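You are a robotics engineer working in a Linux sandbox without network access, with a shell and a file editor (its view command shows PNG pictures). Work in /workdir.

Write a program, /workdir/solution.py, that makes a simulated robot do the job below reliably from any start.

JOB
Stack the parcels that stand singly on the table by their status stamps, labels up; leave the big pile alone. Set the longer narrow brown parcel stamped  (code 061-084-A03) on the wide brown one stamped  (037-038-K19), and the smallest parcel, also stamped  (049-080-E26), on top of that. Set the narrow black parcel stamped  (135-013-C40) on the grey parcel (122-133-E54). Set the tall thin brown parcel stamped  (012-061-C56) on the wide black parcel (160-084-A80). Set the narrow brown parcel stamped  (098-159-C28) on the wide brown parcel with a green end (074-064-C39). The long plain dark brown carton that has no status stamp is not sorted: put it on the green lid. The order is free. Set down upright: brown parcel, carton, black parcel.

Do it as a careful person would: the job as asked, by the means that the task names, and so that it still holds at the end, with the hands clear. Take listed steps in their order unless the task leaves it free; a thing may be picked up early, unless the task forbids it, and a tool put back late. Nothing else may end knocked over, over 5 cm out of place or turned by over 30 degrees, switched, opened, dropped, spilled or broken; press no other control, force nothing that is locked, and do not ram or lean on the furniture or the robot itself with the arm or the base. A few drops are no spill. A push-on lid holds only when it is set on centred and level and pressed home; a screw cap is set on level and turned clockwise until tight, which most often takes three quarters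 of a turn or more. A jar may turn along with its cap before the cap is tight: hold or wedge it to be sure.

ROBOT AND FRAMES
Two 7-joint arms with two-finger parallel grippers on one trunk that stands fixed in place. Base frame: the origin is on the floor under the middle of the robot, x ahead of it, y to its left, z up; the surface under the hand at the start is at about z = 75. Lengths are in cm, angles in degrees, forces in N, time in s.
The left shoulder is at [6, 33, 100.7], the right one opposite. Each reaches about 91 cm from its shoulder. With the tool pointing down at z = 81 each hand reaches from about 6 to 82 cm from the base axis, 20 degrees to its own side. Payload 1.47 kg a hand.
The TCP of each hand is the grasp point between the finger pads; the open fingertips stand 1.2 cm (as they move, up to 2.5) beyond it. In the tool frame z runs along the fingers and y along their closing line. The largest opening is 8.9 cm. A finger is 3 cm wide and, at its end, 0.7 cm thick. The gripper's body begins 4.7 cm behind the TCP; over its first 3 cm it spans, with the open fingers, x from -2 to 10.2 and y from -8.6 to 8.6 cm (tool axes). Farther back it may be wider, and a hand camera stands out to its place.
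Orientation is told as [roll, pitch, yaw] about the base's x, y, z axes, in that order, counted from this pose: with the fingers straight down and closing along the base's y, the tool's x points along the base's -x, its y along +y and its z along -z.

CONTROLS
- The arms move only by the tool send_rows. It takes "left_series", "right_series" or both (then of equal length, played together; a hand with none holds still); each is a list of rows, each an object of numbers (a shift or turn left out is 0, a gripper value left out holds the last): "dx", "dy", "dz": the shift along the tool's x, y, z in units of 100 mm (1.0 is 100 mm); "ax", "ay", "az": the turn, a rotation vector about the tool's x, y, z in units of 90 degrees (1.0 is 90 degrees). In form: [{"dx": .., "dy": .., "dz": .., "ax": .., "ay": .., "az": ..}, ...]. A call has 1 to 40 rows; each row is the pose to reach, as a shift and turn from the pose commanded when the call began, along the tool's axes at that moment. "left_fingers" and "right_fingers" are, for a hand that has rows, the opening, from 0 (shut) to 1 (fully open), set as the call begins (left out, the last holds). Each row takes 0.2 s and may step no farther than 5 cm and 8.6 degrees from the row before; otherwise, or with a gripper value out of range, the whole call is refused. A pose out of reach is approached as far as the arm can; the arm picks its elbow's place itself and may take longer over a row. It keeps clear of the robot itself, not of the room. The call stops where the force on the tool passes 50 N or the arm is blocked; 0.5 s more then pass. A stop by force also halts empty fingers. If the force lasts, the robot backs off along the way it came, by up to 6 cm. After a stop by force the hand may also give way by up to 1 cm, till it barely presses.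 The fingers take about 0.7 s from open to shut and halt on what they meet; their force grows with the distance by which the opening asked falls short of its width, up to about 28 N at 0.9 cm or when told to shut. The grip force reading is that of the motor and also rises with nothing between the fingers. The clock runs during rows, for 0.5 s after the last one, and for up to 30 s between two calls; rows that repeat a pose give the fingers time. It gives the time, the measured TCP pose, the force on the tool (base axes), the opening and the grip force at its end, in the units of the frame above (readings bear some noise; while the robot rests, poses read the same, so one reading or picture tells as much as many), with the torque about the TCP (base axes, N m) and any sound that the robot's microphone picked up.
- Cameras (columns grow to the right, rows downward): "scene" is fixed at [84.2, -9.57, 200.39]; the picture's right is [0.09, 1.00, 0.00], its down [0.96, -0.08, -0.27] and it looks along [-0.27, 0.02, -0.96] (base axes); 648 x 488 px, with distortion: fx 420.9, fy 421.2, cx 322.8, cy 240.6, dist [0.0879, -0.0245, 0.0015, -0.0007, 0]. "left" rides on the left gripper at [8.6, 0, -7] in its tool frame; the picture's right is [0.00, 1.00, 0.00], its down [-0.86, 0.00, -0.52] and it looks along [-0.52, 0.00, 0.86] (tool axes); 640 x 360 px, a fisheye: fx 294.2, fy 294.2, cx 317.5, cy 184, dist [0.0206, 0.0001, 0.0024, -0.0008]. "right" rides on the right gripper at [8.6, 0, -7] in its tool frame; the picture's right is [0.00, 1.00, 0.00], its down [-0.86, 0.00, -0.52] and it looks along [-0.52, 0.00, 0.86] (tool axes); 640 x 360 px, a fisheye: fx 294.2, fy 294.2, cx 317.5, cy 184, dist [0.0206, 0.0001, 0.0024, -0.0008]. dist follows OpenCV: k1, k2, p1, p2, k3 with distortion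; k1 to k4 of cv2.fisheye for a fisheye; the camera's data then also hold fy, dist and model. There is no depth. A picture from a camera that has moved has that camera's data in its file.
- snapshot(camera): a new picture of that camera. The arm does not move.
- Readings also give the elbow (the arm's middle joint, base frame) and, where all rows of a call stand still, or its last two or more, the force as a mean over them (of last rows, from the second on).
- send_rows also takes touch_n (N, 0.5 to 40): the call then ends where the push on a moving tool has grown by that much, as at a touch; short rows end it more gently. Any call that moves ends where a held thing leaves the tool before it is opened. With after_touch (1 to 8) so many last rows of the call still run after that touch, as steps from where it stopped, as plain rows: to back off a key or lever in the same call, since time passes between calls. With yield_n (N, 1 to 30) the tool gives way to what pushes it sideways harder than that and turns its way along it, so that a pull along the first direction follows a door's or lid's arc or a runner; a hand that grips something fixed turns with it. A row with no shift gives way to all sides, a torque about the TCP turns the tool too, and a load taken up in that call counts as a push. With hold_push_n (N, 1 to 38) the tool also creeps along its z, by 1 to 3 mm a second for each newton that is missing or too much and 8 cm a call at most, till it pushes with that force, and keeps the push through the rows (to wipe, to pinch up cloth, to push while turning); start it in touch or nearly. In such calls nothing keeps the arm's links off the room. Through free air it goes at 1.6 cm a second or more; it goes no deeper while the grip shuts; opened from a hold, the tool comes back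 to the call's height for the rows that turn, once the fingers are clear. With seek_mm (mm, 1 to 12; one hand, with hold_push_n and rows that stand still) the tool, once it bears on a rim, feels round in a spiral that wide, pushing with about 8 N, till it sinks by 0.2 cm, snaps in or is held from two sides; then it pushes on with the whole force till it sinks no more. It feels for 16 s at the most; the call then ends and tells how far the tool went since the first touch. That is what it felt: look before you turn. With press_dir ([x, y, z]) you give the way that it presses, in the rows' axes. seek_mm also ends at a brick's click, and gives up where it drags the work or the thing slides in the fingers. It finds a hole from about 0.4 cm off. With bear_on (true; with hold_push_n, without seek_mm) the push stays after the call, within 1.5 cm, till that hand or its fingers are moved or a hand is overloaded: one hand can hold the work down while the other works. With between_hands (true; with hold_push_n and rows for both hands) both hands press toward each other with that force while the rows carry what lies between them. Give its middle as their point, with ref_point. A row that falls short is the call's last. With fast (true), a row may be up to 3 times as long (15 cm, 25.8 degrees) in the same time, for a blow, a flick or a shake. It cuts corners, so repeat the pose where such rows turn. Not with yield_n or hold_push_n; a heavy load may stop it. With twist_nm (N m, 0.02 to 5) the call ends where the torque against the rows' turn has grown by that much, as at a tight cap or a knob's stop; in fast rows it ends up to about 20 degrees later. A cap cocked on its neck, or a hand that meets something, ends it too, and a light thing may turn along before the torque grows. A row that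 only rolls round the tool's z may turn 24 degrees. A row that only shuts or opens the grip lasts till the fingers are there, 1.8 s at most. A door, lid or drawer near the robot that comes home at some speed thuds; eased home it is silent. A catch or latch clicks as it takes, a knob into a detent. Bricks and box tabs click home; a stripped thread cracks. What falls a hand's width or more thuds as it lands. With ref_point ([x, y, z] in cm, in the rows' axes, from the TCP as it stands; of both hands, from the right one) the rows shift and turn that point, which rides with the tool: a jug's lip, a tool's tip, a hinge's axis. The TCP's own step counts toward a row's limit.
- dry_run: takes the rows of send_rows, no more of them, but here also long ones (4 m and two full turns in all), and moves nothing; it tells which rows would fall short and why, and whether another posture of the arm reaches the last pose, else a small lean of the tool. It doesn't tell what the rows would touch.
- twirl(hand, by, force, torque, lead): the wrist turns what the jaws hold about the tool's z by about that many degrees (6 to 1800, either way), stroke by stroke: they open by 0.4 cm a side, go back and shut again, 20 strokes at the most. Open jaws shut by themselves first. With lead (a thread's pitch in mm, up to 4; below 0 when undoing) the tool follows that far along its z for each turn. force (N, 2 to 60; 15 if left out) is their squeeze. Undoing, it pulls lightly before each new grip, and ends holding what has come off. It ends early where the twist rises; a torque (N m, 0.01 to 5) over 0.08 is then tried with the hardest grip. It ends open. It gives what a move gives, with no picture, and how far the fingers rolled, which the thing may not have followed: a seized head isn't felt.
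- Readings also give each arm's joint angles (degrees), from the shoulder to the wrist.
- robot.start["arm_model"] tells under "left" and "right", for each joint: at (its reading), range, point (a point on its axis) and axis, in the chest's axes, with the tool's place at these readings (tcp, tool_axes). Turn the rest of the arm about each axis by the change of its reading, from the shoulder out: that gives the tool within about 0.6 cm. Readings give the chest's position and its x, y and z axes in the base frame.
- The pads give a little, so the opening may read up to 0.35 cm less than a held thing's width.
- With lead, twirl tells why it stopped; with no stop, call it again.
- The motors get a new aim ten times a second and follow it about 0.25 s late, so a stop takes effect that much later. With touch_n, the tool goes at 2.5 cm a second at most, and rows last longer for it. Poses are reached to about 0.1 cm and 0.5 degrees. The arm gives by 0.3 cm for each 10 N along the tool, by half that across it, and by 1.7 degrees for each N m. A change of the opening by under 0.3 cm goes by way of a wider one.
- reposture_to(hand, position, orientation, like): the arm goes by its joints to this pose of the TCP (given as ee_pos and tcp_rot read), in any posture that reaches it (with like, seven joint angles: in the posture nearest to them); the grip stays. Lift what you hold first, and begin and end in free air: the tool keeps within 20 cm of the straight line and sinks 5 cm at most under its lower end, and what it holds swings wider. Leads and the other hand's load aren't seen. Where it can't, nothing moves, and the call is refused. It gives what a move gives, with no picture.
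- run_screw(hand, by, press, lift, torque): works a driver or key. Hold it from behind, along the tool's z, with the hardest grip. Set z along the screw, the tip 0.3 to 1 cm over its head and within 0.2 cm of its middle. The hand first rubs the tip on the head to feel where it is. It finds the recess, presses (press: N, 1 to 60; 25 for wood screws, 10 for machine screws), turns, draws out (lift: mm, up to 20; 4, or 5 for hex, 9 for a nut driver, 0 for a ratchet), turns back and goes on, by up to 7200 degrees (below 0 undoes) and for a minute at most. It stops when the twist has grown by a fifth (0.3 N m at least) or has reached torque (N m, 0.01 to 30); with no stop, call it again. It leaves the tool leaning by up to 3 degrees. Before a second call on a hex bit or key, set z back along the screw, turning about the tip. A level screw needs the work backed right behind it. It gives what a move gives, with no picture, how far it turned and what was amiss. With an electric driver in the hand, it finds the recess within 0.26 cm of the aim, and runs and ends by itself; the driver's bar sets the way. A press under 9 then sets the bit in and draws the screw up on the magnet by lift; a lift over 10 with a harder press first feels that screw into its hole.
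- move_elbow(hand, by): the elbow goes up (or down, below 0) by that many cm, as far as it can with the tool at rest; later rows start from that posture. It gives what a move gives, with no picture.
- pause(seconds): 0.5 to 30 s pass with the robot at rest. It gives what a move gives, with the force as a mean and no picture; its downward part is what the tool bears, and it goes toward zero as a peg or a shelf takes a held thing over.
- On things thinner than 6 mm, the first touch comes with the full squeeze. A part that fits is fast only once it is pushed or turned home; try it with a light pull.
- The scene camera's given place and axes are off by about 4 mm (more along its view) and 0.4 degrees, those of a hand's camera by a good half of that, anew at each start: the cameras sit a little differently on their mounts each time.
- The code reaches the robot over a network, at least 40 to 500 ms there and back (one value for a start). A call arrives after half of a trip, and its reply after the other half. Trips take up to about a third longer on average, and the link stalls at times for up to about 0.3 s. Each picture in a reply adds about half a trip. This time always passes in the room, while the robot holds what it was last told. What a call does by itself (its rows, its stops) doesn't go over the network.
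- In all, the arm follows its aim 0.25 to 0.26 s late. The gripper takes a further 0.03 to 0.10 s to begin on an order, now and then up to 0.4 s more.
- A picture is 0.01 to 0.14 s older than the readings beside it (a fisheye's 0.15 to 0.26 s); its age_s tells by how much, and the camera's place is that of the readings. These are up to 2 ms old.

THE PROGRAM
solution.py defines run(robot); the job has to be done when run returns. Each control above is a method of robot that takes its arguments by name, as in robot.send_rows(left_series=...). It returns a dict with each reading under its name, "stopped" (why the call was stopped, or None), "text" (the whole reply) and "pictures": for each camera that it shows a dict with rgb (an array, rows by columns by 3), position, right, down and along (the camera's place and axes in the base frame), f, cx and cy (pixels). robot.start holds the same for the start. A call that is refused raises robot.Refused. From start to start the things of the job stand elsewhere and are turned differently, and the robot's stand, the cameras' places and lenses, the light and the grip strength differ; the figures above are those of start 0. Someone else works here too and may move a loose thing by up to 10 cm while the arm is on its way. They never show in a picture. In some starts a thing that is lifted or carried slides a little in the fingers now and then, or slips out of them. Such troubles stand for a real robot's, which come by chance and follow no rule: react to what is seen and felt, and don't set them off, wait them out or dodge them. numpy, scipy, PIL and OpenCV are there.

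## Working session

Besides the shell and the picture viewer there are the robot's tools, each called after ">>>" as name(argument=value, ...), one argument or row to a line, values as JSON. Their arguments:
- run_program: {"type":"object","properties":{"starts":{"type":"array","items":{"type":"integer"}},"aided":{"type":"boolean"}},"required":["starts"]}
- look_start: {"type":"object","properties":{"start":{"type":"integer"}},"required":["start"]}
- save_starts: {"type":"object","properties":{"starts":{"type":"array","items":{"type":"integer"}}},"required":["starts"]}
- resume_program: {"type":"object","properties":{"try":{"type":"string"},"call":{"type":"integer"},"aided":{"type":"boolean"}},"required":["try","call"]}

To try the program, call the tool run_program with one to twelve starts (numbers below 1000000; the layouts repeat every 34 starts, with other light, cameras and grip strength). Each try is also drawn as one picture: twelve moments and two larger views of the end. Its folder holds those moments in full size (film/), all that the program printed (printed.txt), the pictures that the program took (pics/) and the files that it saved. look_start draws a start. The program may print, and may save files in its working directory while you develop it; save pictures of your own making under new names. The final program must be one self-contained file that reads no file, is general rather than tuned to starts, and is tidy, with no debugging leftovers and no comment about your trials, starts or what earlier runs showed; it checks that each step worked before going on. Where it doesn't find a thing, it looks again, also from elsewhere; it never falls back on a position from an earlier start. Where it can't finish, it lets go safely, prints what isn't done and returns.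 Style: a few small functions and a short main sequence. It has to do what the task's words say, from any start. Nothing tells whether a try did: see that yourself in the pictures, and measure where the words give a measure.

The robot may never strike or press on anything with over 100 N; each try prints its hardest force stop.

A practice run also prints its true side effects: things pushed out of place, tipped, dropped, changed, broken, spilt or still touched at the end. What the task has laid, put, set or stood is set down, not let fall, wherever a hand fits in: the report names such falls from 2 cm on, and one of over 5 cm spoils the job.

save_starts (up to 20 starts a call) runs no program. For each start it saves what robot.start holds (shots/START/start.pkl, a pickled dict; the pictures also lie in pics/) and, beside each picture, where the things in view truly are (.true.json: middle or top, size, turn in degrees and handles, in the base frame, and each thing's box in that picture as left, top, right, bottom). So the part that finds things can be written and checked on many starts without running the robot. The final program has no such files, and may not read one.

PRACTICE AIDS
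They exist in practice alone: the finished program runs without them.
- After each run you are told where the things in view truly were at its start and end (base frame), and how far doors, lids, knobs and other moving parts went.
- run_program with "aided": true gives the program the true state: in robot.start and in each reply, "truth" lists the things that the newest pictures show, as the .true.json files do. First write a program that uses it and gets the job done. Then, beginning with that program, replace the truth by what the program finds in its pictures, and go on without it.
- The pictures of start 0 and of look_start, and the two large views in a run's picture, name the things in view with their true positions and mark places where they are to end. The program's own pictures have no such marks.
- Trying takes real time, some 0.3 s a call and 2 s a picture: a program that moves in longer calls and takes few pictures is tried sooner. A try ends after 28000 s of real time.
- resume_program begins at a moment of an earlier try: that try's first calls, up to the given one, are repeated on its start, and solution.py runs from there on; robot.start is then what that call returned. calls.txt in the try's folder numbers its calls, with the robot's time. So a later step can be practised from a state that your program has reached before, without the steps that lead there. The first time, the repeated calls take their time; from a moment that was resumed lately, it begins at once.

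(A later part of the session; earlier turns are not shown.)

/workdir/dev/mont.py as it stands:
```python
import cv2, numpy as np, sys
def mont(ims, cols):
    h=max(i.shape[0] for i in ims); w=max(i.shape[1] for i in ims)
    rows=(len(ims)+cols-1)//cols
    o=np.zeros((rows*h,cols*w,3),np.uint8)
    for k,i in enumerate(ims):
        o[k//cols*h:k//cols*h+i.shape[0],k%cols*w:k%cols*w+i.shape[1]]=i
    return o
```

```bash
cd /workdir && cat src/d_move.py src/e_aided.py dev/common.py dev/avg.py
```

```text
DOWN = np.diag([-1., 1, -1])
SIDE = {'left': 1, 'right': -1}
TRAVEL = 112.0


class Setback(Exception):
    """A step did not go as planned; the hand is empty and clear."""


def between(start, end, share):
    turn = Rotation.from_matrix(start[:3, :3].T @ end[:3, :3]).as_rotvec()
    return frame(start[:3, 3] + share * (end[:3, 3] - start[:3, 3]),
                 start[:3, :3] @ Rotation.from_rotvec(share * turn).as_matrix())


def apart(one, other):
    """The distance and the angle between two poses."""
    step = np.linalg.inv(one) @ other
    return np.linalg.norm(step[:3, 3]), np.degrees(Rotation.from_matrix(step[:3, :3]).magnitude())


def as_rows(start, poses):
    steps = [np.linalg.inv(start) @ pose for pose in poses]
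    return [dict(zip(('dx', 'dy', 'dz', 'ax', 'ay', 'az'),
                     map(float, [*step[:3, 3] / 10, *Rotation.from_matrix(step[:3, :3]).as_rotvec(degrees=True) / 90])))
            for step in steps]


def paced(path, step):
    """Poses along a path, at most step cm and twice that in degrees apart, starting and ending gently."""
    marks = np.cumsum([0] + [max(far / step, angle / (2 * step), 1e-6) for far, angle in map(apart, path, path[1:])])
    count = int(np.ceil(marks[-1])) + 2
    speeds = np.minimum(1, np.minimum(np.arange(1, count + 1), np.arange(count, 0, -1)) / 2)
    places = np.interp(np.cumsum(speeds) / speeds.sum() * marks[-1], marks, np.arange(len(path)))
    return [between(path[int(k)], path[min(int(k) + 1, len(path) - 1)], k % 1) for k in places]


class Arms:
    def __init__(self, robot):
        self.robot, self.now, self.parked = robot, robot.start, set()

    def tool(self, hand):
        turn = Rotation.from_euler('xyz', self.now[hand + '_tcp_rot'], degrees=True).as_matrix()
        return frame(self.now[hand + '_ee_pos'], turn @ DOWN)

    def gap(self, hand):
        return self.now[hand + '_finger_gap']

    def follow(self, hand, *path, step=3.5, **options):
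        """Moves the tool through the poses; tells whether it came to the end without a stop."""
        poses = paced([self.tool(hand), *path], step)
        self.parked.discard(hand)
        for part in np.array_split(np.array(poses), (len(poses) + 39) // 40):
            self.now = self.robot.send_rows(**{hand + '_series': as_rows(self.tool(hand), part)}, **options)
            log('follow', self, hand, part[-1])
            if self.now['stopped']:
                return False
        return apart(self.tool(hand), path[-1])[0] < 1

    def reaches(self, hand, path):
        reply = self.robot.dry_run(**{hand + '_series': as_rows(self.tool(hand), path)})
        print('dry', reply['text'])
        return 'fall short' not in reply['text']

    def fingers(self, hand, opening):
        self.now = self.robot.send_rows(**{hand + '_series': [{}] * 4, hand + '_fingers': opening})
        log('fingers', self, hand, self.tool(hand))

    def rise(self, hand):
        """Up to the travelling height, drawing in where the arm is too stretched for that."""
        tool = self.tool(hand)
        if tool[2, 3] < TRAVEL - 1:
            self.follow(hand, *[within_reach(hand, raised(tool, by)) for by in np.linspace(0, TRAVEL - tool[2, 3], 8)[1:]])

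    def swing(self, hand, tool):
        """Takes the empty hand to a pose high over the table, elbow up."""
        self.rise(hand)
        self.parked.discard(hand)
        like = [-SIDE[hand] * azimuth(hand, tool), -15, 0, 110, 0, 80, SIDE[hand] * twist(hand, tool)]
        try:
            self.now = self.robot.reposture_to(
                hand=hand, position=tool[:3, 3].tolist(), like=[float(angle) for angle in like],
                orientation=Rotation.from_matrix(tool[:3, :3] @ DOWN).as_euler('xyz', degrees=True).tolist())
        except self.robot.Refused as e:
            print('refused', e)
            return False
        log('swing', self, hand, tool); print('   like', np.round(like))
        return apart(self.tool(hand), tool)[0] < 1

    def park(self, hand):
        """Out of the way of the other arm and of the scene camera's view."""
        for heading in (65, 35):
            turn = spin(Z, SIDE[hand] * heading)
            if hand not in self.parked and self.swing(hand, frame(SHOULDER[hand] + turn @ [27, 0, 15], turn @ CAMERA_AHEAD)):
                self.parked.add(hand)


def within_reach(hand, tool):
    inward = -spin(Z, azimuth(hand, tool)) @ X
    while stretch(hand, tool) > FARTHEST:
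        tool = frame(.2 * inward) @ tool
    return tool


def carry_path(plan, start, goal, things):
    """Tool poses from the lift to just over the goal, with the load level and clear of all things."""
    first, last = start @ plan.grip, goal @ plan.grip
    turn = (twist(plan.hand, last) - twist(plan.hand, first)
            + wrap(azimuth(plan.hand, last) - azimuth(plan.hand, first)))
    ways = []
    for begin, end in ((0, 1), (.2, .7), (0, .5), (.5, 1)):
        poses = [frame(start[:3, 3] + share * (goal - start)[:3, 3],
                       spin(Z, turn * np.clip((share - begin) / (end - begin), 0, 1)) @ start[:3, :3])
                 for share in np.linspace(0, 1, 21)]
        height = max(start[2, 3], goal[2, 3]) + 3
        while not all(clear(plan, raised(pose, height - pose[2, 3]), things) for pose in poses):
            height += 1
        tools = [raised(pose, height - pose[2, 3]) @ plan.grip for pose in poses]
        spans = [stretch(plan.hand, tool) for tool in tools]
        ways.append((height + max(0, 26 - min(spans)) + 3 * max(0, max(spans) - FARTHEST), tools))
    return [within_reach(plan.hand, tool) for tool in cheapest(ways)[0][1]] + [raised(last, 3)]


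def clear(plan, pose, things):
    load = apply(pose, outline(plan.name))
    balls = np.vstack([np.c_[load, np.full(len(load), 2.)], arm_balls(plan.hand, pose @ plan.grip)])
    return room(balls, without(things, plan.name)) > .9


def log(tag, arms, hand, want):
    r = arms.now
    print('%s t%.0f %s' % (tag, r['time'], hand[0]), r[hand + '_ee_pos'], 'err %.2f %.1f' % apart(arms.tool(hand), want), 'F', r.get(hand + '_mean force', r[hand + '_wrist_force']), r[hand + '_ft_torque'],
          'gap', r[hand + '_finger_gap'], r[hand + '_grip_force'], 'q', np.round(r[hand + '_joint angles']).astype(int).tolist(), 'elb', r[hand + '_elbow'][2], r['stopped'] or '',
          [l for l in r['text'].split('\n') if 'sound' in l or 'hear' in l])


TRUE = {}
def look(arms, things, *cameras, quiet=()):
    for camera in cameras:
        reply = arms.robot.snapshot(camera=camera) if camera != 'start' else arms.robot.start
        SHOTS.append(reply['truth'])
        for t in reply['truth']:
            for name, size in SIZE.items():
                if np.allclose(sorted(size[:2]) + [size[2]], sorted(t['size'][:2]) + [t['size'][2]], atol=.06):
                    pose = frame(t['centre'], spin(Z, t['yaw'] + 90 * (name == 'lid')))
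                    if name in things and name not in quiet and (apart(pose, things[name])[0] > .4 or t['tilt'] > 1):
                        print('  CHANGED', name, np.round(things[name][:3, 3], 1), round(bearing(things[name][:3, 0])), t)
                    things[name], TRUE[name] = pose, t
SHOTS = []

def inhand(arms, things, plan, tag):
    look(arms, things, plan.hand, quiet=[plan.name])
    g = np.linalg.inv(things[plan.name]) @ arms.tool(plan.hand)
    print('  inhand', tag, np.round(g[:3, 3] - plan.grip[:3, 3], 2), 'tilt', TRUE[plan.name]['tilt'], TRUE[plan.name]['foot_top_z'])


def shift(arms, things, plan):
    hand, name = plan.hand, plan.name
    start = things[name]
    print('PLAN', name, plan.base, hand, 'cost %.1f lean %.0f' % (plan.cost, np.degrees(np.arcsin(plan.grip[2, 0]))), np.round(plan.grip[:3, 3], 1))
    arms.park('left' if hand == 'right' else 'right')
    tool = start @ plan.grip
    if not arms.swing(hand, within_reach(hand, raised(tool, TRAVEL - tool[2, 3]))):
        return False
    arms.follow(hand, raised(tool, 11))
    look(arms, things, hand)
    if apart(things[name], start)[0] > 1:
        return True
    if not arms.reaches(hand, [tool] + carry_path(plan, start, plan.goal, things) + [plan.goal @ plan.grip]):
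        return False
    depth = SIZE[name][2] / 2 - plan.grip[2, 3]
    arms.follow(hand, raised(tool, depth + 3.5))
    look(arms, things, hand)
    if apart(things[name], start)[0] > 1:
        return True
    if not arms.follow(hand, tool, step=.5, touch_n=6):
        return True
    arms.fingers(hand, 0)
    inhand(arms, things, plan, 'shut')
    path = carry_path(plan, start, plan.goal, things)
    ok = arms.follow(hand, path[0], step=2)
    inhand(arms, things, plan, 'lifted')
    look(arms, things, 'scene', quiet=[name])
    ok = ok and arms.follow(hand, *path[1:], step=2.5)
    inhand(arms, things, plan, 'carried')
    look(arms, things, 'scene', quiet=[name])
    if ok:
        arms.follow(hand, raised(plan.goal @ plan.grip, -1.5), step=.2, touch_n=4)
        inhand(arms, things, plan, 'set')
    arms.fingers(hand, 1)
    arms.follow(hand, within_reach(hand, raised(arms.tool(hand), depth + 6)), step=2)
    look(arms, things, hand, quiet=[name])
    print('  RESULT', name, np.round((things[name] - plan.goal)[:3, 3], 2), TRUE[name])
    return True


def done(name, things):
    base = GOES_ON[name]
    return abs(things[name][2, 3] - SIZE[name][2] / 2 - top_of(base, things[base])) < .7 and np.linalg.norm((things[name] - things[base])[:2, 3]) < (9 if base == 'lid' else 4)


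def run(robot):
    import json
    arms, things = Arms(robot), {}
    look(arms, things, 'start')
    for hand in SIDE:
        arms.park(hand)
    look(arms, things, 'scene')
    for _ in range(14):
        left = [name for name in GOES_ON if not done(name, things)]
        if not left or any(TRUE[n]['tilt'] > 20 for n in left):
            break
        for plan in plans(left[0], things)[:5]:
            if shift(arms, things, plan):
                break
    for hand in SIDE:
        arms.park(hand)
    look(arms, things, 'scene')
    json.dump(SHOTS, open('truths.json', 'w'))
    print('left', [name for name in GOES_ON if not done(name, things)])
import json,pickle,numpy as np
SZ={'A03':(15,7.2,7.5),'K19':(16.5,10.6,8),'E26':(13,6.8,8),'carton':(17,7,7.5),'lid':(27.2,35.2,1.7),'C40':(15,7.4,9),'E54':(15,11,9.7),'C56':(15,7,14.5),'A80':(18.5,11,10),'C28':(14.5,7.2,7.5),'C39':(16,11,8.9)}
def named(things):
    o={}
    for t in things:
        for n,s in SZ.items():
            if np.allclose(s,t['size'],atol=.06): o[n]=t
    return o
def truth(s):
    o={}
    for c in ('left','right','scene'):
        o.update(named(json.load(open(f'/workdir/shots/{s}/pics/000_{c}.true.json'))['things']))
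    return o
def start(s): return pickle.load(open(f'/workdir/shots/{s}/start.pkl','rb'))
import cv2
def project(cam,P):
    P=np.asarray(P,float)-cam['position']
    x,y,z=P@cam['right'],P@cam['down'],P@cam['along']
    k=cam['dist']
    if cam['model']=='fisheye':
        r=np.hypot(x,y)+1e-9; t=np.arctan2(r,z); t2=t*t
        s=t*(1+t2*(k[0]+t2*(k[1]+t2*(k[2]+t2*k[3]))))/r
        u,v=x*s,y*s
    else:
        a,b=x/z,y/z; r2=a*a+b*b; s=1+r2*(k[0]+r2*(k[1]+r2*k[4]))
        u=a*s+2*k[2]*a*b+k[3]*(r2+2*a*a); v=b*s+k[2]*(r2+2*b*b)+2*k[3]*a*b
    return np.stack([cam['f']*u+cam['cx'],cam['fy']*v+cam['cy']],-1)
def top(cam,t,ppc=12,half=(11,8)):
    a=np.radians(t['yaw']); ex=np.array([np.cos(a),np.sin(a),0]); ey=np.array([-np.sin(a),np.cos(a),0])
    u,v=np.meshgrid(np.arange(-half[0],half[0],1/ppc)+.5/ppc,np.arange(-half[1],half[1],1/ppc)+.5/ppc)
    c=np.array([*t['centre'][:2],t['foot_top_z'][1]])
    uv=project(cam,c+u[...,None]*ex-v[...,None]*ey).astype(np.float32)
    return cv2.remap(cam['rgb'],uv[...,0],uv[...,1],cv2.INTER_CUBIC)
def load(f):
    c=json.load(open(f[:-4]+'.json')); c={k:(np.array(v) if isinstance(v,list) else v) for k,v in c.items()}; c['rgb']=cv2.imread(f)[...,::-1].copy(); return c
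import glob,os
def shots(run):
    """(file, truth) of each snapshot of an aided run"""
    T=json.load(open(run+'/truths.json')); fs=sorted(glob.glob(run+'/pics/*.png'),key=lambda f:int(os.path.basename(f).split('_')[0]))
    out=[(f,named(T[0])) for f in fs[:3]]+[(f,named(t)) for f,t in zip(fs[3:],T[1:])]
    assert len(fs)-3==len(T)-1,(run,len(fs),len(T))
    return out
import sys; sys.path.insert(0,'dev')
from common import *
from mont import mont
S=[]
for r in glob.glob('runs/00[67]_*'): S+=[x for x in shots(r) if 'scene' not in x[0]]
for s in (0,4,11): S+=[(f,truth(s)) for f in sorted(glob.glob(f'runs/004_start{s}/pics/*.png'))[6:]]
ppc=30; out={}
for n in SZ:
    if n=='lid': continue
    c=[]
    for f,T in S:
        if n not in T or abs(T[n]['foot_top_z'][0]-75)>.1: continue
        t=T[n]; cam=json.load(open(f[:-4]+'.json')); cam={k:(np.array(v) if isinstance(v,list) else v) for k,v in cam.items()}
        if any(o is not t and np.hypot(*(np.array(o['centre'][:2])-t['centre'][:2]))<12 and o['foot_top_z'][0]>77 for o in T.values()): continue
        p=np.array([*t['centre'][:2],t['foot_top_z'][1]]); a=np.radians(t['yaw']); ex=np.array([np.cos(a),np.sin(a),0]); ey=np.array([-np.sin(a),np.cos(a),0])
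        uv=project(cam,[p+i*ex*t['size'][0]/2+j*ey*t['size'][1]/2 for i in(-1,1) for j in (-1,1)])
        d=cam['position']-p
        if uv[:,1].min()>0 and uv[:,1].max()<250 and uv[:,0].min()>40 and uv[:,0].max()<600 and d[2]>13: c.append((np.linalg.norm(d)**2/d[2],f,t))
    c.sort(key=lambda x:x[0]); c=c[:14 if t['size'][1]<8 else 7]
    ims=[top(load(f),t,ppc,(10,6.5)).astype(np.float32) for _,f,t in c]
    ref=ims[0]; g=lambda i:cv2.GaussianBlur(i.mean(2),(0,0),3)
    m=np.zeros(ref.shape[:2],np.uint8); L,W=t['size'][:2]; m[int((6.5-W/2)*ppc):int((6.5+W/2)*ppc),int((10-L/2)*ppc):int((10+L/2)*ppc)]=1
    Ws=[];keep=[]
    for i in ims:
        try:
            cc,w=cv2.findTransformECC(g(ref),g(i),np.eye(2,3,dtype=np.float32),cv2.MOTION_AFFINE,(3,100,1e-5),m,1)
            if cc>.8: Ws.append(np.vstack([w,[0,0,1]])); keep.append(i)
        except Exception as e: pass
    mean=np.linalg.inv(np.mean(Ws,0))
    al=[cv2.warpAffine(i,(w@mean)[:2],ref.shape[1::-1],flags=cv2.WARP_INVERSE_MAP|cv2.INTER_CUBIC) for i,w in zip(keep,Ws)]
    al=[i/np.percentile(i[m>0],85,axis=0)*(235 if n!='carton' else np.array([130,112,90])) for i in al]
    out[n]=np.clip(np.median(al,0),0,255).astype(np.uint8); print(n,len(al),round(c[0][0]),round(c[-1][0]))
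pickle.dump(out,open('dev/avg.pkl','wb'))
ims=[]
for n,i in out.items():
    i=i[...,::-1].copy(); L,W=SZ[n][:2]
    cv2.rectangle(i,(int((10-L/2)*ppc),int((6.5-W/2)*ppc)),(int((10+L/2)*ppc),int((6.5+W/2)*ppc)),(0,255,0),1)
    for x in range(-9,10):
        for y in range(-6,7): cv2.circle(i,(int((10+x)*ppc),int((6.5-y)*ppc)),1+(x==0 or y==0),(255,0,255),-1)
    cv2.putText(i,n,(3,20),0,.7,(0,255,255),2); ims.append(i)
cv2.imwrite('dev/a.png',mont(ims,3))
```

```bash
cd /workdir && python dev/avg.py && cat dev/mont.py dev/show.sh
```

```text
A03 14 35 79
K19 2 57 58
E26 11 18 67
carton 1 23 131
C40 13 20 42
E54 4 30 54
C56 14 21 53
A80 5 31 42
C28 13 24 54
C39 5 49 70
import cv2, numpy as np, sys
def mont(ims, cols):
    h=max(i.shape[0] for i in ims); w=max(i.shape[1] for i in ims)
    rows=(len(ims)+cols-1)//cols
    o=np.zeros((rows*h,cols*w,3),np.uint8)
    for k,i in enumerate(ims):
        o[k//cols*h:k//cols*h+i.shape[0],k%cols*w:k%cols*w+i.shape[1]]=i
    return o
sed -e 's/stopped in row \([0-9]*\).*as much as was asked.*got/TOUCH \1/' -e 's/ \[\]$//' -e "s/'name.*'centre'//" -e "s/'size': [^]]*], //" -e 's/ elb [0-9.]*//' $1 | grep -v '   like' | cut -c1-260
```

View /workdir/dev/a.png

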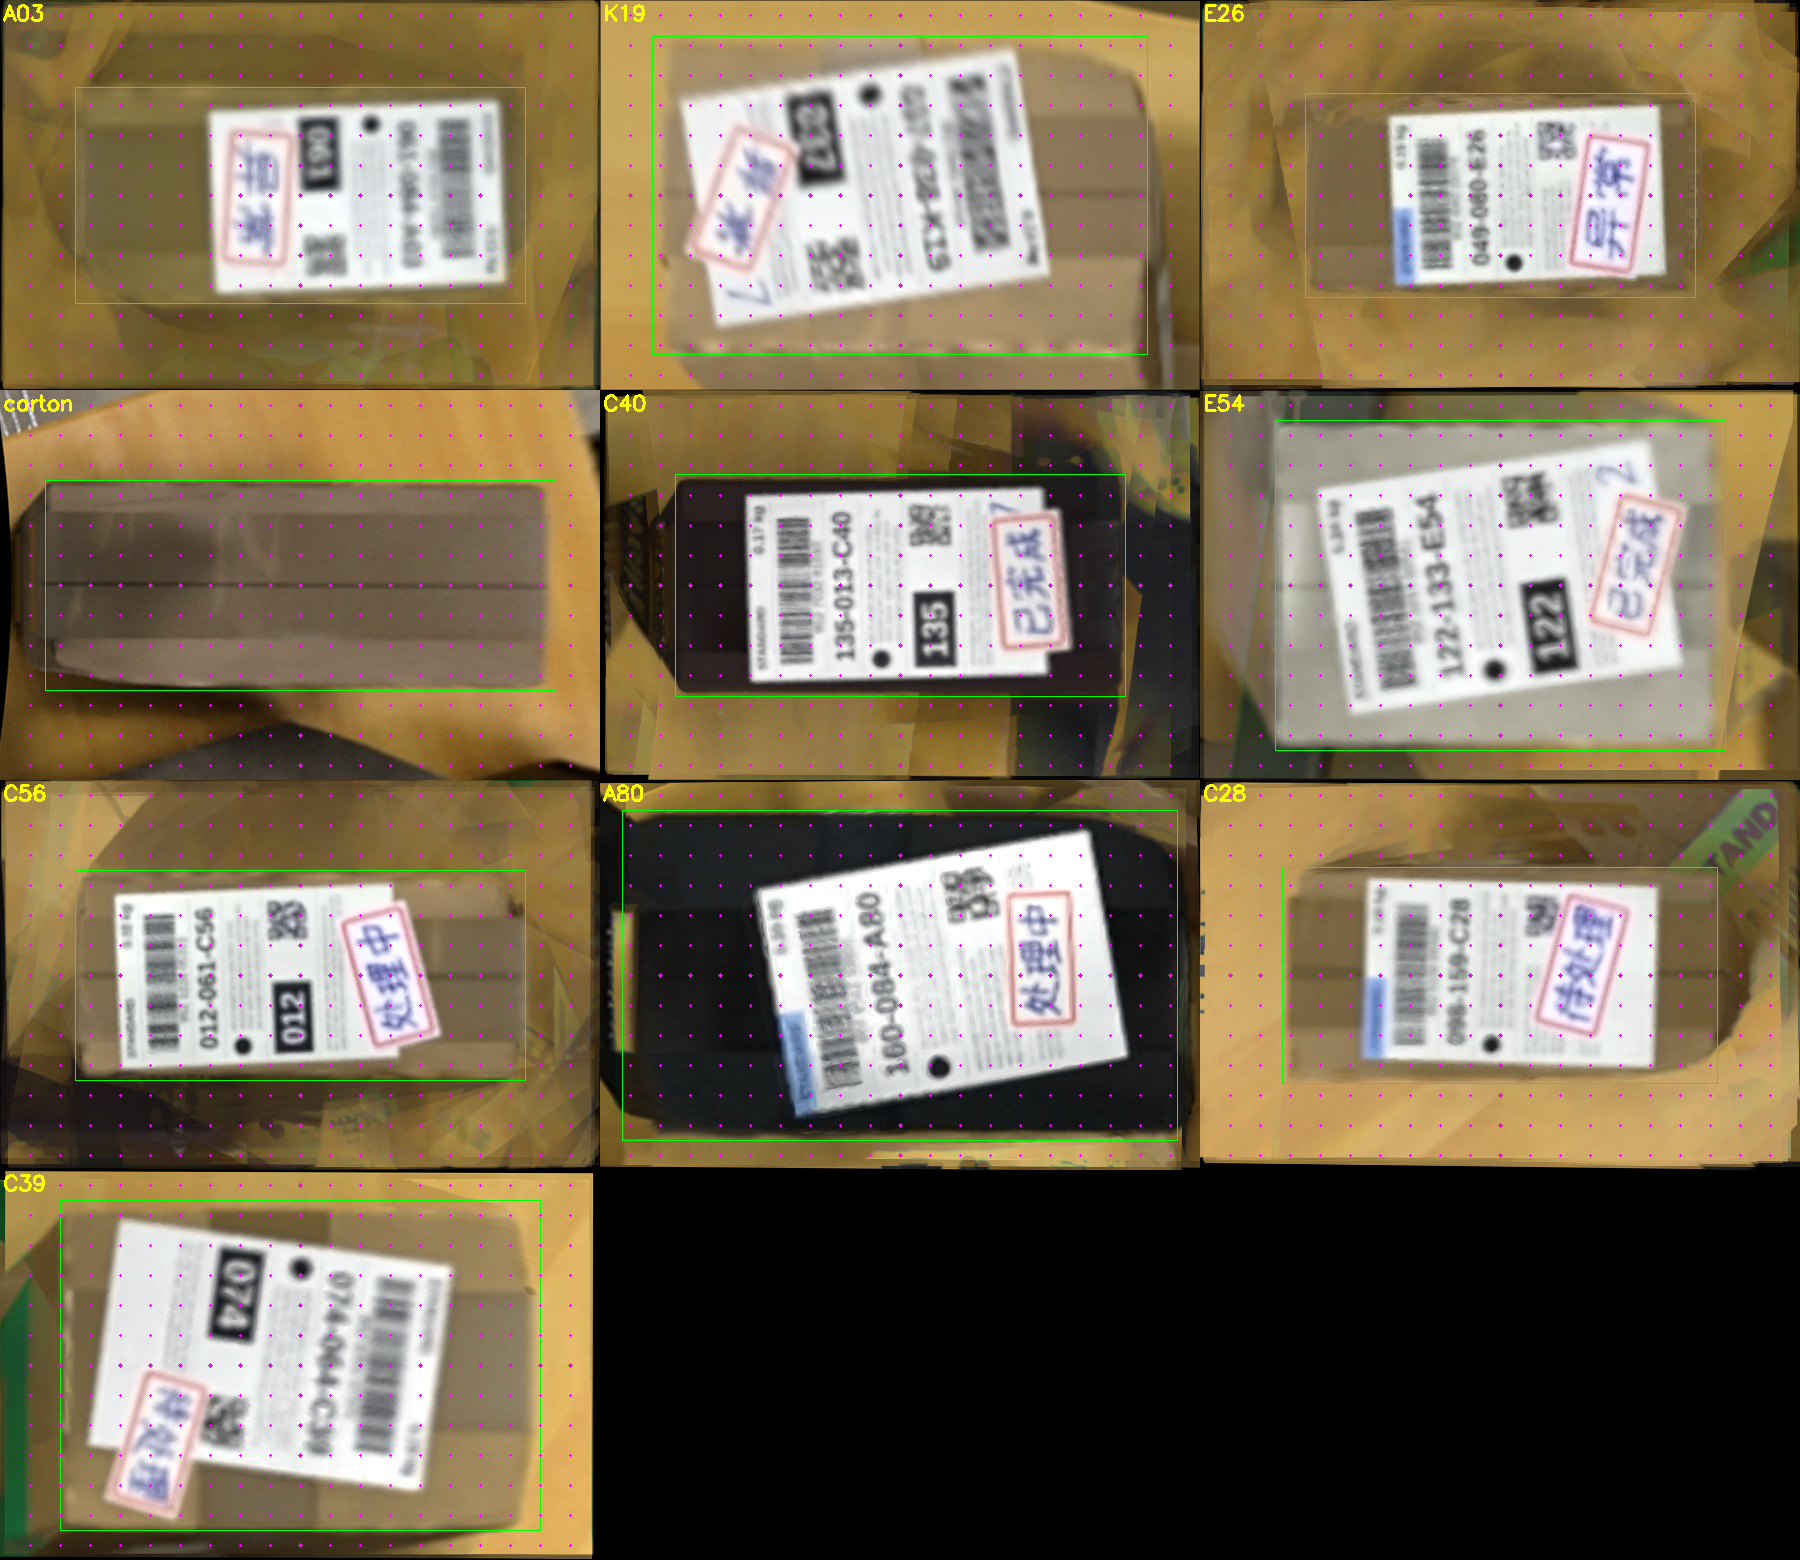

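View /workdir/start0/pics/000_scene.png

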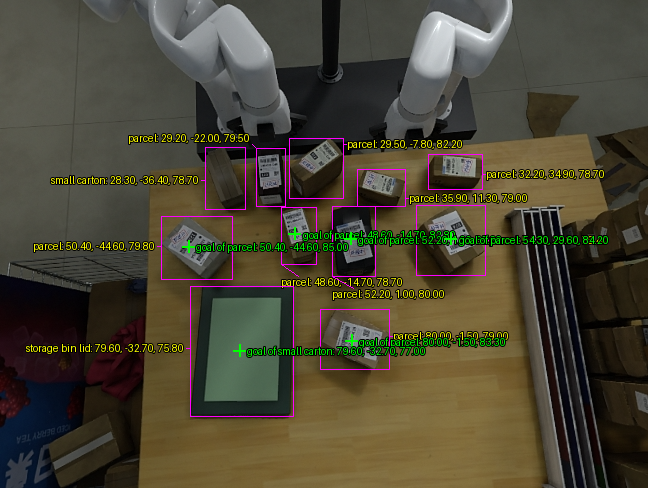

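```bash
cd /workdir && bash dev/show.sh runs/007_start2/printed.txt | cut -c1-200 | grep -v '^dry\|^swing' | head -90
```

```text
follow t5 r [41.03, -27.22, 112.01] err 0.07 0.0 F [0.4, -0.5, -0.5] [0.03, 0.01, 0.0] gap 8.88 0.0 q [86, -45, -47, 112, -32, 100, -137] 
PLAN A03 K19 right cost 9.9 lean 24 [-1.5  0.   2.4]
follow t16 r [46.74, -13.07, 92.13] err 0.09 0.5 F [-0.6, -0.2, 0.1] [0.01, -0.03, 0.0] gap 8.88 0.1 q [25, -11, 4, 145, -22, 27, 47] 
follow t18 r [46.81, -12.92, 86.0] err 0.09 0.2 F [-0.2, 0.2, -0.2] [-0.04, 0.02, 0.01] gap 8.88 0.0 q [21, -2, 6, 146, -37, 17, 60] 
  CHANGED A03 [ 48.3 -13.   78.7] 0 {: [47.8, -6.3, 78.7], 'yaw': 2.0, 'tilt': 0, 'foot_top_z': [75.0, 82.5]}
PLAN A03 K19 right cost 2.8 lean 33 [0.  0.  1.5]
follow t22 r [46.85, -12.81, 111.98] err 0.12 0.1 F [-0.5, 0.4, -0.4] [0.0, 0.02, 0.0] gap 8.88 0.0 q [29, -21, 2, 120, -13, 60, 36] 
follow t25 r [47.79, -6.28, 91.3] err 0.05 0.1 F [-0.3, 0.6, -0.9] [0.03, 0.0, 0.0] gap 8.88 0.0 q [28, -3, 6, 139, -49, 22, 75] 
follow t27 r [47.88, -6.35, 85.96] err 0.09 0.2 F [0.1, 0.3, -0.6] [-0.01, -0.04, -0.01] gap 8.88 0.1 q [27, 4, 6, 139, -66, 18, 91] 
follow t31 r [47.78, -6.4, 80.2] err 0.11 0.4 F [0.0, 0.1, 0.2] [0.05, -0.01, 0.02] gap 8.88 0.1 q [29, 14, 3, 135, -86, 17, 112] 
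fingers t33 r [47.77, -6.32, 80.3] err 0.00 0.0 F [-0.28, 0.06, 2.08] [-0.1, 0.51, 0.15] gap 7.2 27.9 q [29, 14, 3, 135, -86, 17, 111] 
  inhand shut [-0.13 -0.02  0.05] tilt 0 [75.0, 82.5]
follow t36 r [47.8, -6.34, 93.28] err 0.04 0.3 F [-0.6, 0.5, -1.8] [0.0, 0.05, -0.01] gap 7.2 28.0 q [28, -6, 7, 139, -43, 25, 70] 
  inhand lifted [-0.1  -0.04  0.03] tilt 0 [87.9, 95.5]
follow t40 r [76.2, 2.48, 91.24] err 0.06 0.2 F [0.4, 0.2, -1.5] [0.0, 0.03, -0.02] gap 7.2 26.6 q [6, 54, 31, 62, -8, 40, -33] 
  inhand carried [-0.07  0.07 -0.01] tilt 0 [85.9, 93.4]
follow t46 r [76.23, 2.49, 88.32] err 1.52 0.2 F [-0.3, 0.1, -0.8] [0.04, 0.0, -0.05] gap 7.2 27.2 q [6, 56, 30, 64, -8, 36, -34] TOUCH 19
  inhand set [-0.13 -0.    0.07] tilt 0 [83.0, 90.5]
fingers t48 r [76.23, 2.49, 88.32] err 0.00 0.0 F [0.03, -0.12, -0.08] [-0.02, 0.0, -0.01] gap 8.84 0.0 q [6, 56, 30, 64, -8, 36, -34] 
follow t51 r [76.26, 2.46, 96.43] err 0.10 0.1 F [-0.1, 0.5, -0.9] [0.01, -0.01, -0.02] gap 8.84 0.0 q [7, 52, 31, 58, -7, 46, -32] 
  RESULT A03 [ 0.1   0.1  -0.05] {: [76.3, 2.6, 86.7], 'yaw': 57.0, 'tilt': 0, 'foot_top_z': [83.0, 90.5]}
PLAN E26 A03 right cost 2.1 lean 33 [0.  0.  1.8]
follow t54 r [73.1, 1.35, 112.14] err 0.18 0.2 F [0.2, 0.1, -0.8] [-0.02, 0.01, 0.02] gap 8.84 0.1 q [10, 46, 31, 41, -6, 68, -29] 
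follow t59 r [26.4, 15.33, 91.83] err 0.11 0.0 F [0.1, -0.4, 0.1] [0.0, -0.01, 0.01] gap 8.84 0.0 q [51, 7, 27, 123, -49, 46, 99] 
follow t61 r [26.52, 15.28, 86.41] err 0.09 0.1 F [0.5, -0.7, 0.6] [0.02, 0.0, -0.02] gap 8.84 0.0 q [52, 14, 25, 125, -58, 43, 108] 
follow t65 r [26.43, 15.28, 80.86] err 0.09 0.0 F [1.1, -0.2, 1.2] [0.0, -0.01, 0.03] gap 8.84 0.1 q [54, 21, 22, 124, -67, 41, 117] 
fingers t67 r [26.47, 15.23, 80.88] err 0.00 0.0 F [0.01, 0.01, 0.28] [-0.1, 0.18, 0.03] gap 6.81 27.4 q [54, 21, 22, 124, -67, 40, 117] 
  inhand shut [ 0.02 -0.04  0.08] tilt 0 [75.0, 83.0]
follow t70 r [26.58, 15.34, 99.28] err 0.09 0.0 F [0.0, 0.1, -1.6] [-0.03, -0.02, -0.01] gap 6.81 28.7 q [50, 1, 28, 119, -39, 53, 88] 
  inhand lifted [0.23 0.02 4.08] tilt 0 [89.4, 97.4]
follow t73 r [33.81, 13.33, 99.46] err 43.82 39.8 F [1.3, -0.5, -0.2] [0.08, 0.17, 0.03] gap 0.0 22.6 q [44, -1, 22, 122, -37, 42, 73] stopped in row 5 (right hand): the held thing left the tool; the 
  inhand carried [-1.44  3.1  18.66] tilt 0 [75.0, 83.0]
fingers t76 r [33.5, 13.51, 99.39] err 0.00 0.0 F [-0.11, -0.04, 0.09] [0.0, 0.01, 0.02] gap 8.85 0.0 q [44, -1, 23, 122, -37, 42, 73] 
follow t78 r [33.44, 13.51, 107.64] err 0.08 0.0 F [-0.7, 0.6, 0.2] [0.0, -0.07, 0.0] gap 8.85 0.1 q [44, -5, 23, 113, -29, 53, 64] 
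  RESULT E26 [-44.5   13.5  -15.45] {: [31.8, 16.1, 79.0], 'yaw': -169.0, 'tilt': 0, 'foot_top_z': [75.0, 83.0]}
PLAN E26 A03 right cost 2.1 lean 33 [0.  0.  1.8]
follow t80 r [33.45, 13.5, 111.99] err 0.02 0.0 F [0.9, -0.3, -0.1] [0.02, -0.05, 0.01] gap 8.85 0.1 q [44, -5, 23, 107, -27, 59, 60] 
follow t84 r [31.71, 16.05, 91.74] err 0.12 0.3 F [0.7, -0.2, 0.6] [0.03, -0.02, 0.02] gap 8.85 0.1 q [66, 10, 5, 120, -46, 42, 92] 
follow t87 r [31.8, 16.07, 86.59] err 0.09 0.2 F [-0.6, -0.6, 0.9] [-0.02, 0.01, -0.05] gap 8.85 0.0 q [66, 16, 3, 121, -53, 37, 99] 
follow t90 r [31.78, 16.09, 80.7] err 0.10 0.4 F [-0.1, 0.0, 0.2] [-0.01, -0.02, 0.02] gap 8.85 0.1 q [67, 23, 1, 120, -60, 32, 109] 
fingers t92 r [31.77, 16.07, 80.74] err 0.00 0.0 F [0.0, -0.05, 0.15] [-0.03, -0.05, -0.04] gap 6.78 28.2 q [67, 23, 1, 120, -60, 32, 108] 
  inhand shut [ 0.13  0.   -0.06] tilt 0 [75.0, 83.0]
follow t96 r [31.86, 16.01, 99.28] err 0.11 0.3 F [0.4, -0.3, -1.6] [0.0, -0.02, -0.01] gap 6.78 27.8 q [64, 4, 7, 115, -39, 50, 83] 
  inhand lifted [ 0.14 -0.04 -0.02] tilt 0 [93.5, 101.5]
follow t102 r [76.45, 2.95, 99.25] err 0.38 0.2 F [-0.5, -0.1, -2.3] [-0.01, 0.04, 0.0] gap 6.78 27.3 q [16, 51, 14, 50, 10, 53, -39] 
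  inhand carried [ 0.07 -0.01  0.05] tilt 0 [93.4, 101.5]
follow t107 r [76.26, 2.69, 96.27] err 1.52 0.3 F [0.3, 0.2, -0.7] [-0.14, 0.0, 0.03] gap 6.78 26.7 q [15, 50, 14, 56, 10, 48, -40] TOUCH 20
  inhand set [ 0.11  0.03 -0.03] tilt 0 [90.5, 98.5]
fingers t109 r [76.31, 2.76, 96.28] err 0.00 0.0 F [0.05, -0.07, -0.08] [-0.03, 0.02, -0.01] gap 8.86 0.0 q [15, 50, 14, 57, 10, 47, -40] 
follow t111 r [75.69, 2.51, 104.42] err 0.09 0.1 F [0.4, 0.7, -0.7] [0.01, 0.02, 0.0] gap 8.86 0.0 q [16, 49, 14, 45, 9, 59, -37] 
  RESULT E26 [0.   0.1  0.05] {: [76.3, 2.7, 94.5], 'yaw': -123.0, 'tilt': 0, 'foot_top_z': [90.5, 98.5]}
PLAN carton lid right cost 0.5 lean 12 [0.  0.  0.4]
follow t113 r [72.94, 1.37, 112.06] err 0.09 0.0 F [-0.5, 0.1, 1.1] [-0.01, 0.03, 0.0] gap 8.86 0.0 q [16, 43, 14, 43, 9, 67, -35] 
follow t118 r [39.93, -46.14, 90.02] err 0.09 0.1 F [0.2, 0.0, -0.8] [0.0, 0.01, -0.02] gap 8.86 0.2 q [-23, -21, -2, 153, 12, 40, -51] 
follow t121 r [40.02, -46.15, 85.98] err 0.06 0.3 F [-0.4, 0.1, 0.1] [-0.01, 0.01, 0.01] gap 8.86 0.2 q [-21, -15, -3, 155, 14, 32, -53] 
follow t125 r [39.97, -46.01, 79.14] err 0.13 0.3 F [1.3, -0.4, 0.1] [0.01, 0.0, 0.02] gap 8.86 0.1 q [-17, -3, -4, 157, 24, 18, -62] 
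fingers t127 r [39.93, -46.02, 79.23] err 0.00 0.0 F [0.1, -0.2, 2.36] [-0.05, 0.08, -0.07] gap 6.96 27.3 q [-17, -3, -4, 158, 24, 18, -62] 
  inhand shut [ 0.07 -0.    0.18] tilt 0 [75.0, 82.5]
follow t130 r [40.03, -46.17, 91.64] err 0.13 0.4 F [-0.1, 0.3, -2.4] [-0.05, -0.02, 0.03] gap 6.96 27.7 q [-24, -23, -1, 151, 12, 44, -51] 
  inhand lifted [0.09 0.04 0.19] tilt 1 [87.3, 95.0]
follow t137 r [78.0, -29.1, 83.85] err 0.22 0.2 F [0.0, -0.4, -2.6] [-0.01, 0.01, -0.01] gap 6.96 27.2 q [-1, 50, 7, 68, -11, 51, 18] 
  inhand carried [0.1  0.02 0.1 ] tilt 0 [79.6, 87.2]
follow t142 r [78.1, -28.96, 80.96] err 1.71 0.3 F [-0.5, -0.5, -2.2] [-0.02, 0.03, 0.0] gap 6.9 26.6 q [0, 53, 7, 68, -11, 48, 19] TOUCH 20
  inhand set [ 0.01 -0.04  0.11] tilt 0 [76.7, 84.2]
fingers t145 r [78.1, -28.94, 80.84] err 0.00 0.0 F [-0.15, -0.01, -0.13] [0.01, 0.0, -0.03] gap 8.88 0.1 q [0, 53, 7, 68, -11, 48, 19] 
follow t147 r [78.02, -28.97, 90.25] err 0.09 0.0 F [-0.3, -1.4, -0.2] [-0.01, 0.01, -0.03] gap 8.88 0.1 q [0, 47, 7, 63, -9, 60, 17] 
  RESULT carton [ 0.2 -0.1  0. ] {: [78.2, -29.0, 80.4], 'yaw': 171.0, 'tilt': 0, 'foot_top_z': [76.7, 84.2]}
PLAN C28 C39 left cost 0.8 lean -22 [0. 0. 1.]
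follow t150 r [72.12, -29.46, 112.05] err 0.14 0.2 F [-0.3, 0.3, 0.5] [-0.01, 0.01, -0.04] gap 8.88 0.1 q [1, 35, 7, 46, -7, 88, 15] 
follow t158 l [34.64, 31.57, 90.63] err 0.07 0.4 F [0.8, 0.0, 0.1] [0.0, -0.02, 0.0] gap 8.87 0.1 q [10, -21, -18, 147, 12, 68, 44] 
follow t160 l [34.66, 31.65, 85.9] err 0.08 0.3 F [-0.7, 0.9, -0.3] [-0.01, 0.01, 0.02] gap 8.87 0.1 q [10, -15, -18, 151, 14, 59, 41] 
follow t164 l [34.72, 31.61, 79.78] err 0.13 0.1 F [0.4, -0.2, -0.8] [-0.01, -0.04, 0.03] gap 8.87 0.0 q [12, -5, -19, 153, 21, 48, 33] 
fingers t166 l [34.72, 31.61, 79.78] err 0.00 0.0 F [-0.1, -0.17, 0.24] [-0.12, 0.0, 0.02] gap 7.19 28.5 q [12, -5, -19, 153, 21, 48, 33] 
  inhand shut [-0.02  0.01  0.03] tilt 0 [75.0, 82.5]
follow t168 l [34.74, 31.66, 91.51] err 0.08 0.2 F [-1.2, 0.9, -1.8] [0.03, 0.01, 0.01] gap 7.19 28.1 q [11, -22, -19, 146, 11, 69, 46] 
  inhand lifted [-0.07  0.    0.06] tilt 0 [86.7, 94.2]
follow t172 l [53.36, 29.91, 91.45] err 0.15 0.4 F [0.5, 0.4, -1.6] [0.02, 0.04, 0.02] gap 7.19 27.8 q [12, 13, -18, 110, 24, 72, 47] 
  inhand carried [-0.04  0.05  0.1 ] tilt 1 [86.6, 94.2]
follow t176 l [53.33, 29.91, 88.76] err 1.71 0.4 F [-0.3, 0.4, -2.2] [0.02, 0.01, -0.01] gap 7.19 27.7 q [12, 15, -18, 112, 25, 68, 46] TOUCH 17
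  inhand set [-0.02  0.02  0.11] tilt 0 [83.9, 91.5]
fingers t178 l [53.34, 29.92, 88.72] err 0.00 0.0 F [0.44, 0.09, -0.41] [0.03, 0.01, 0.01] gap 8.9 0.1 q [12, 15, -18, 112, 25, 68, 46] 
follow t180 l [53.24, 29.88, 97.6] err 0.13 0.1 F [0.4, -0.1, -0.7] [0.05, 0.05, 0.02] gap 8.9 0.1 q [12, 10, -18, 104, 22, 80, 51] 
  RESULT C28 [ 0.  -0.1 -0. ] {: [53.3, 29.9, 87.6], 'yaw': -116.0, 'tilt': 0, 'foot_top_z': [83.9, 91.4]}
PLAN C56 A80 left cost 0.2 lean 0 [0.  0.  3.8]
follow t183 l [53.19, 29.86, 111.93] err 0.09 0.0 F [-0.5, 0.0, -0.6] [0.02, 0.01, -0.01] gap 8.9 0.1 q [10, 10, -18, 81, 21, 102, 58] 
follow t188 l [28.3, -3.44, 97.03] err 0.04 0.2 F [0.3, 0.1, 0.2] [0.0, 0.02, -0.03] gap 8.9 0.1 q [55, -8, 4, 125, 1, 63, -63] 
follow t190 l [28.29, -3.44, 93.01] err 0.07 0.2 F [0.1, -0.7, 1.0] [0.01, -0.04, -0.01] gap 8.9 0.1 q [54, -6, 4, 130, 0, 56, -63] 
follow t195 l [28.31, -3.43, 86.05] err 0.03 0.2 F [-0.8, 0.7, -0.3] [-0.02, 0.0, -0.04] gap 8.9 0.1 q [54, 1, 5, 135, 0, 44, -62] 
fingers t197 l [28.31, -3.43, 86.07] err 0.00 0.0 F [-0.09, -0.04, 0.5] [-0.18, -0.07, 0.03] gap 6.96 27.9 q [54, 1, 5, 135, 0, 44, -62] 
  inhand shut [-0.02 -0.02 -0.08] tilt 0 [75.0, 89.5]
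```

```bash
cd /workdir && bash dev/show.sh runs/007_start3/printed.txt | cut -c1-220 | grep -B4 -A6 'left the tool' | grep -v '^dry\|^swing' | head -60; ls runs/007_start3 runs/007_start3/film | head -40
```

```text
follow t58 r [36.32, 13.51, 86.52] err 0.09 0.3 F [-0.4, -0.1, 1.3] [0.02, 0.0, -0.03] gap 8.81 0.0 q [97, 41, -35, 90, -15, 72, 119] 
follow t62 r [36.22, 13.59, 81.3] err 0.04 0.2 F [1.0, 0.5, 0.4] [0.01, 0.03, -0.01] gap 8.81 0.1 q [96, 46, -33, 91, -14, 67, 121] 
fingers t63 r [36.23, 13.58, 81.31] err 0.00 0.0 F [-0.16, 0.19, 0.04] [-0.04, -0.09, -0.01] gap 6.78 26.7 q [96, 46, -33, 91, -14, 67, 121] 
  inhand shut [0.02 0.02 0.01] tilt 0 [75.0, 83.0]
follow t66 r [36.1, 13.65, 91.07] err 8.68 0.5 F [0.1, 0.4, 0.9] [0.05, 0.01, -0.03] gap 0.0 19.7 q [97, 37, -35, 87, -17, 77, 118] stopped in row 8 (right hand): the held thing left the tool; the commanded pose is now t
  inhand lifted [-0.12  0.04  9.77] tilt 0 [75.0, 83.0]
  inhand carried [-0.12  0.04  9.77] tilt 0 [75.0, 83.0]
fingers t68 r [36.19, 13.54, 90.92] err 0.00 0.0 F [-0.2, 0.07, -0.19] [0.0, -0.01, 0.03] gap 8.9 0.0 q [97, 37, -35, 88, -17, 77, 118] 
follow t70 r [36.18, 13.56, 98.62] err 0.02 0.1 F [-0.6, -0.9, -0.4] [-0.01, -0.02, 0.01] gap 8.9 0.1 q [97, 33, -36, 81, -18, 86, 114] 
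  RESULT E26 [-46.9   13.1  -15.45] {: [37.1, 12.7, 79.0], 'yaw': 135.0, 'tilt': 0, 'foot_top_z': [75.0, 83.0]}
PLAN E26 A03 right cost 4.1 lean 40 [ 1.5 -0.   2.3]
--
fingers t115 r [31.24, -39.64, 80.77] err 0.00 0.0 F [-0.01, 0.12, 0.27] [0.14, -0.02, -0.05] gap 6.84 26.5 q [-14, -4, 24, 155, -37, 59, 152] 
  inhand shut [-0.19 -0.02  0.02] tilt 0 [75.0, 82.5]
follow t118 r [31.13, -39.78, 93.48] err 0.09 0.4 F [1.1, -0.5, -1.2] [0.06, 0.01, 0.0] gap 6.84 26.7 q [-10, -26, 21, 150, -25, 77, 131] 
  inhand lifted [-0.15 -0.01  0.03] tilt 1 [87.6, 95.3]
follow t121 r [54.43, -37.09, 93.39] err 36.43 66.9 F [0.1, 0.9, -0.2] [0.01, -0.01, -0.01] gap 0.0 21.3 q [-12, 2, 22, 128, -52, 54, 111] stopped in row 12 (right hand): the held thing left the tool; the commanded pose 
  inhand carried [-0.51  9.55 12.64] tilt 0 [75.0, 82.5]
fingers t123 r [54.41, -37.06, 93.38] err 0.00 0.0 F [-0.08, -0.07, 0.02] [0.01, 0.01, 0.02] gap 8.87 0.0 q [-12, 2, 22, 128, -52, 54, 111] 
follow t125 r [54.36, -37.0, 101.14] err 0.10 0.1 F [0.2, -0.9, 0.0] [-0.01, 0.0, -0.03] gap 8.87 0.1 q [-11, -5, 21, 123, -44, 61, 100] 
  RESULT carton [-46.4  -4.9  -1.7] {: [45.0, -39.6, 78.7], 'yaw': -87.0, 'tilt': 0, 'foot_top_z': [75.0, 82.5]}
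PLAN carton lid right cost 5.4 lean 33 [-3.   0.   1.5]
follow t127 r [54.43, -37.06, 112.03] err 0.10 0.0 F [-0.5, 0.1, 0.1] [0.01, 0.03, 0.01] gap 8.87 0.1 q [-10, -8, 21, 110, -38, 73, 88] 
--
fingers t232 r [30.37, -19.87, 80.56] err 0.00 0.0 F [0.1, -0.16, 1.9] [0.0, -0.01, 0.0] gap 7.58 26.4 q [29, -12, -3, 158, 4, 44, 16] 
  inhand shut [-0.07 -0.02 -0.04] tilt 0 [75.0, 84.0]
follow t235 r [30.25, -19.83, 93.18] err 0.11 0.3 F [0.4, 0.1, -2.0] [0.01, 0.01, -0.02] gap 7.58 26.5 q [30, -28, -4, 148, 2, 71, 19] 
  inhand lifted [-0.05  0.04 -0.02] tilt 0 [87.6, 96.6]
follow t238 r [40.56, -28.67, 93.22] err 23.60 40.1 F [-0.2, -0.5, -1.0] [0.04, 0.02, -0.02] gap 0.0 21.0 q [19, -14, -14, 135, 1, 68, 22] stopped in row 8 (right hand): the held thing left the tool; the commanded pose i
  inhand carried [-7.05  6.29 12.62] tilt 0 [75.0, 84.0]
fingers t240 r [40.46, -28.54, 93.28] err 0.00 0.0 F [-0.12, -0.12, 0.08] [0.01, 0.01, 0.03] gap 8.88 0.0 q [19, -14, -13, 135, 1, 68, 22] 
follow t242 r [40.49, -28.54, 102.65] err 0.04 0.1 F [0.1, 0.3, -0.5] [-0.02, -0.02, -0.03] gap 8.88 0.1 q [19, -17, -12, 123, 0, 84, 23] 
  RESULT C40 [-25.1   21.5   -9.65] {: [33.4, -22.5, 79.5], 'yaw': -179.0, 'tilt': 0, 'foot_top_z': [75.0, 84.0]}
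PLAN C40 E54 right cost 0.2 lean -11 [0.  0.  1.1]
follow t244 r [40.52, -28.48, 112.05] err 0.08 0.0 F [0.4, -1.1, -0.2] [0.0, 0.04, 0.02] gap 8.88 0.0 q [19, -16, -11, 106, 1, 99, 24] 
--
follow t251 r [33.53, -22.47, 87.56] err 0.15 0.3 F [-0.8, 0.5, 0.8] [0.01, -0.01, 0.0] gap 8.88 0.0 q [25, -18, -6, 150, 2, 59, 18] 
follow t255 r [33.33, -22.5, 80.62] err 0.07 0.2 F [-0.4, 0.7, 0.2] [-0.01, 0.0, 0.02] gap 8.88 0.1 q [25, -8, -6, 155, 4, 44, 15] 
fingers t257 r [33.37, -22.47, 80.7] err 0.00 0.0 F [-0.29, -0.09, 1.6] [-0.01, -0.02, -0.02] gap 7.5 26.7 q [25, -9, -6, 155, 4, 44, 15] 
  inhand shut [ 0.03 -0.03  0.1 ] tilt 0 [75.0, 84.0]
follow t260 r [33.39, -22.52, 93.02] err 0.23 0.3 F [0.2, 0.0, 0.5] [0.04, 0.0, 0.03] gap 0.0 21.7 q [26, -24, -7, 145, 1, 69, 18] stopped in row 9 (right hand): the held thing left the tool; the commanded pose is now th
  inhand lifted [3.100e-01 1.000e-02 1.242e+01] tilt 0 [75.0, 84.0]
  inhand carried [3.100e-01 1.000e-02 1.242e+01] tilt 0 [75.0, 84.0]
fingers t262 r [33.4, -22.51, 93.02] err 0.00 0.0 F [-0.08, -0.01, 0.17] [0.04, 0.0, -0.01] gap 8.89 0.1 q [26, -24, -7, 145, 1, 69, 18] 
follow t264 r [33.34, -22.53, 102.47] err 0.08 0.1 F [-0.2, 0.3, -0.6] [0.0, -0.02, 0.0] gap 8.89 0.2 q [25, -28, -6, 132, 1, 86, 19] 
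  RESULT C40 [-24.8   21.5   -9.65] {: [33.7, -22.5, 79.5], 'yaw': -179.0, 'tilt': 0, 'foot_top_z': [75.0, 84.0]}
PLAN C40 E54 right cost 0.2 lean -11 [0.  0.  1.1]
runs/007_start3:
calls.txt
film
film.png
pics
printed.txt
solution.py
truths.json

runs/007_start3/film:
00_0s.png
01_21s.png
02_54s.png
03_73s.png
04_91s.png
05_113s.png
06_146s.png
07_175s.png
08_203s.png
09_235s.png
10_280s.png
11_296s.png
```

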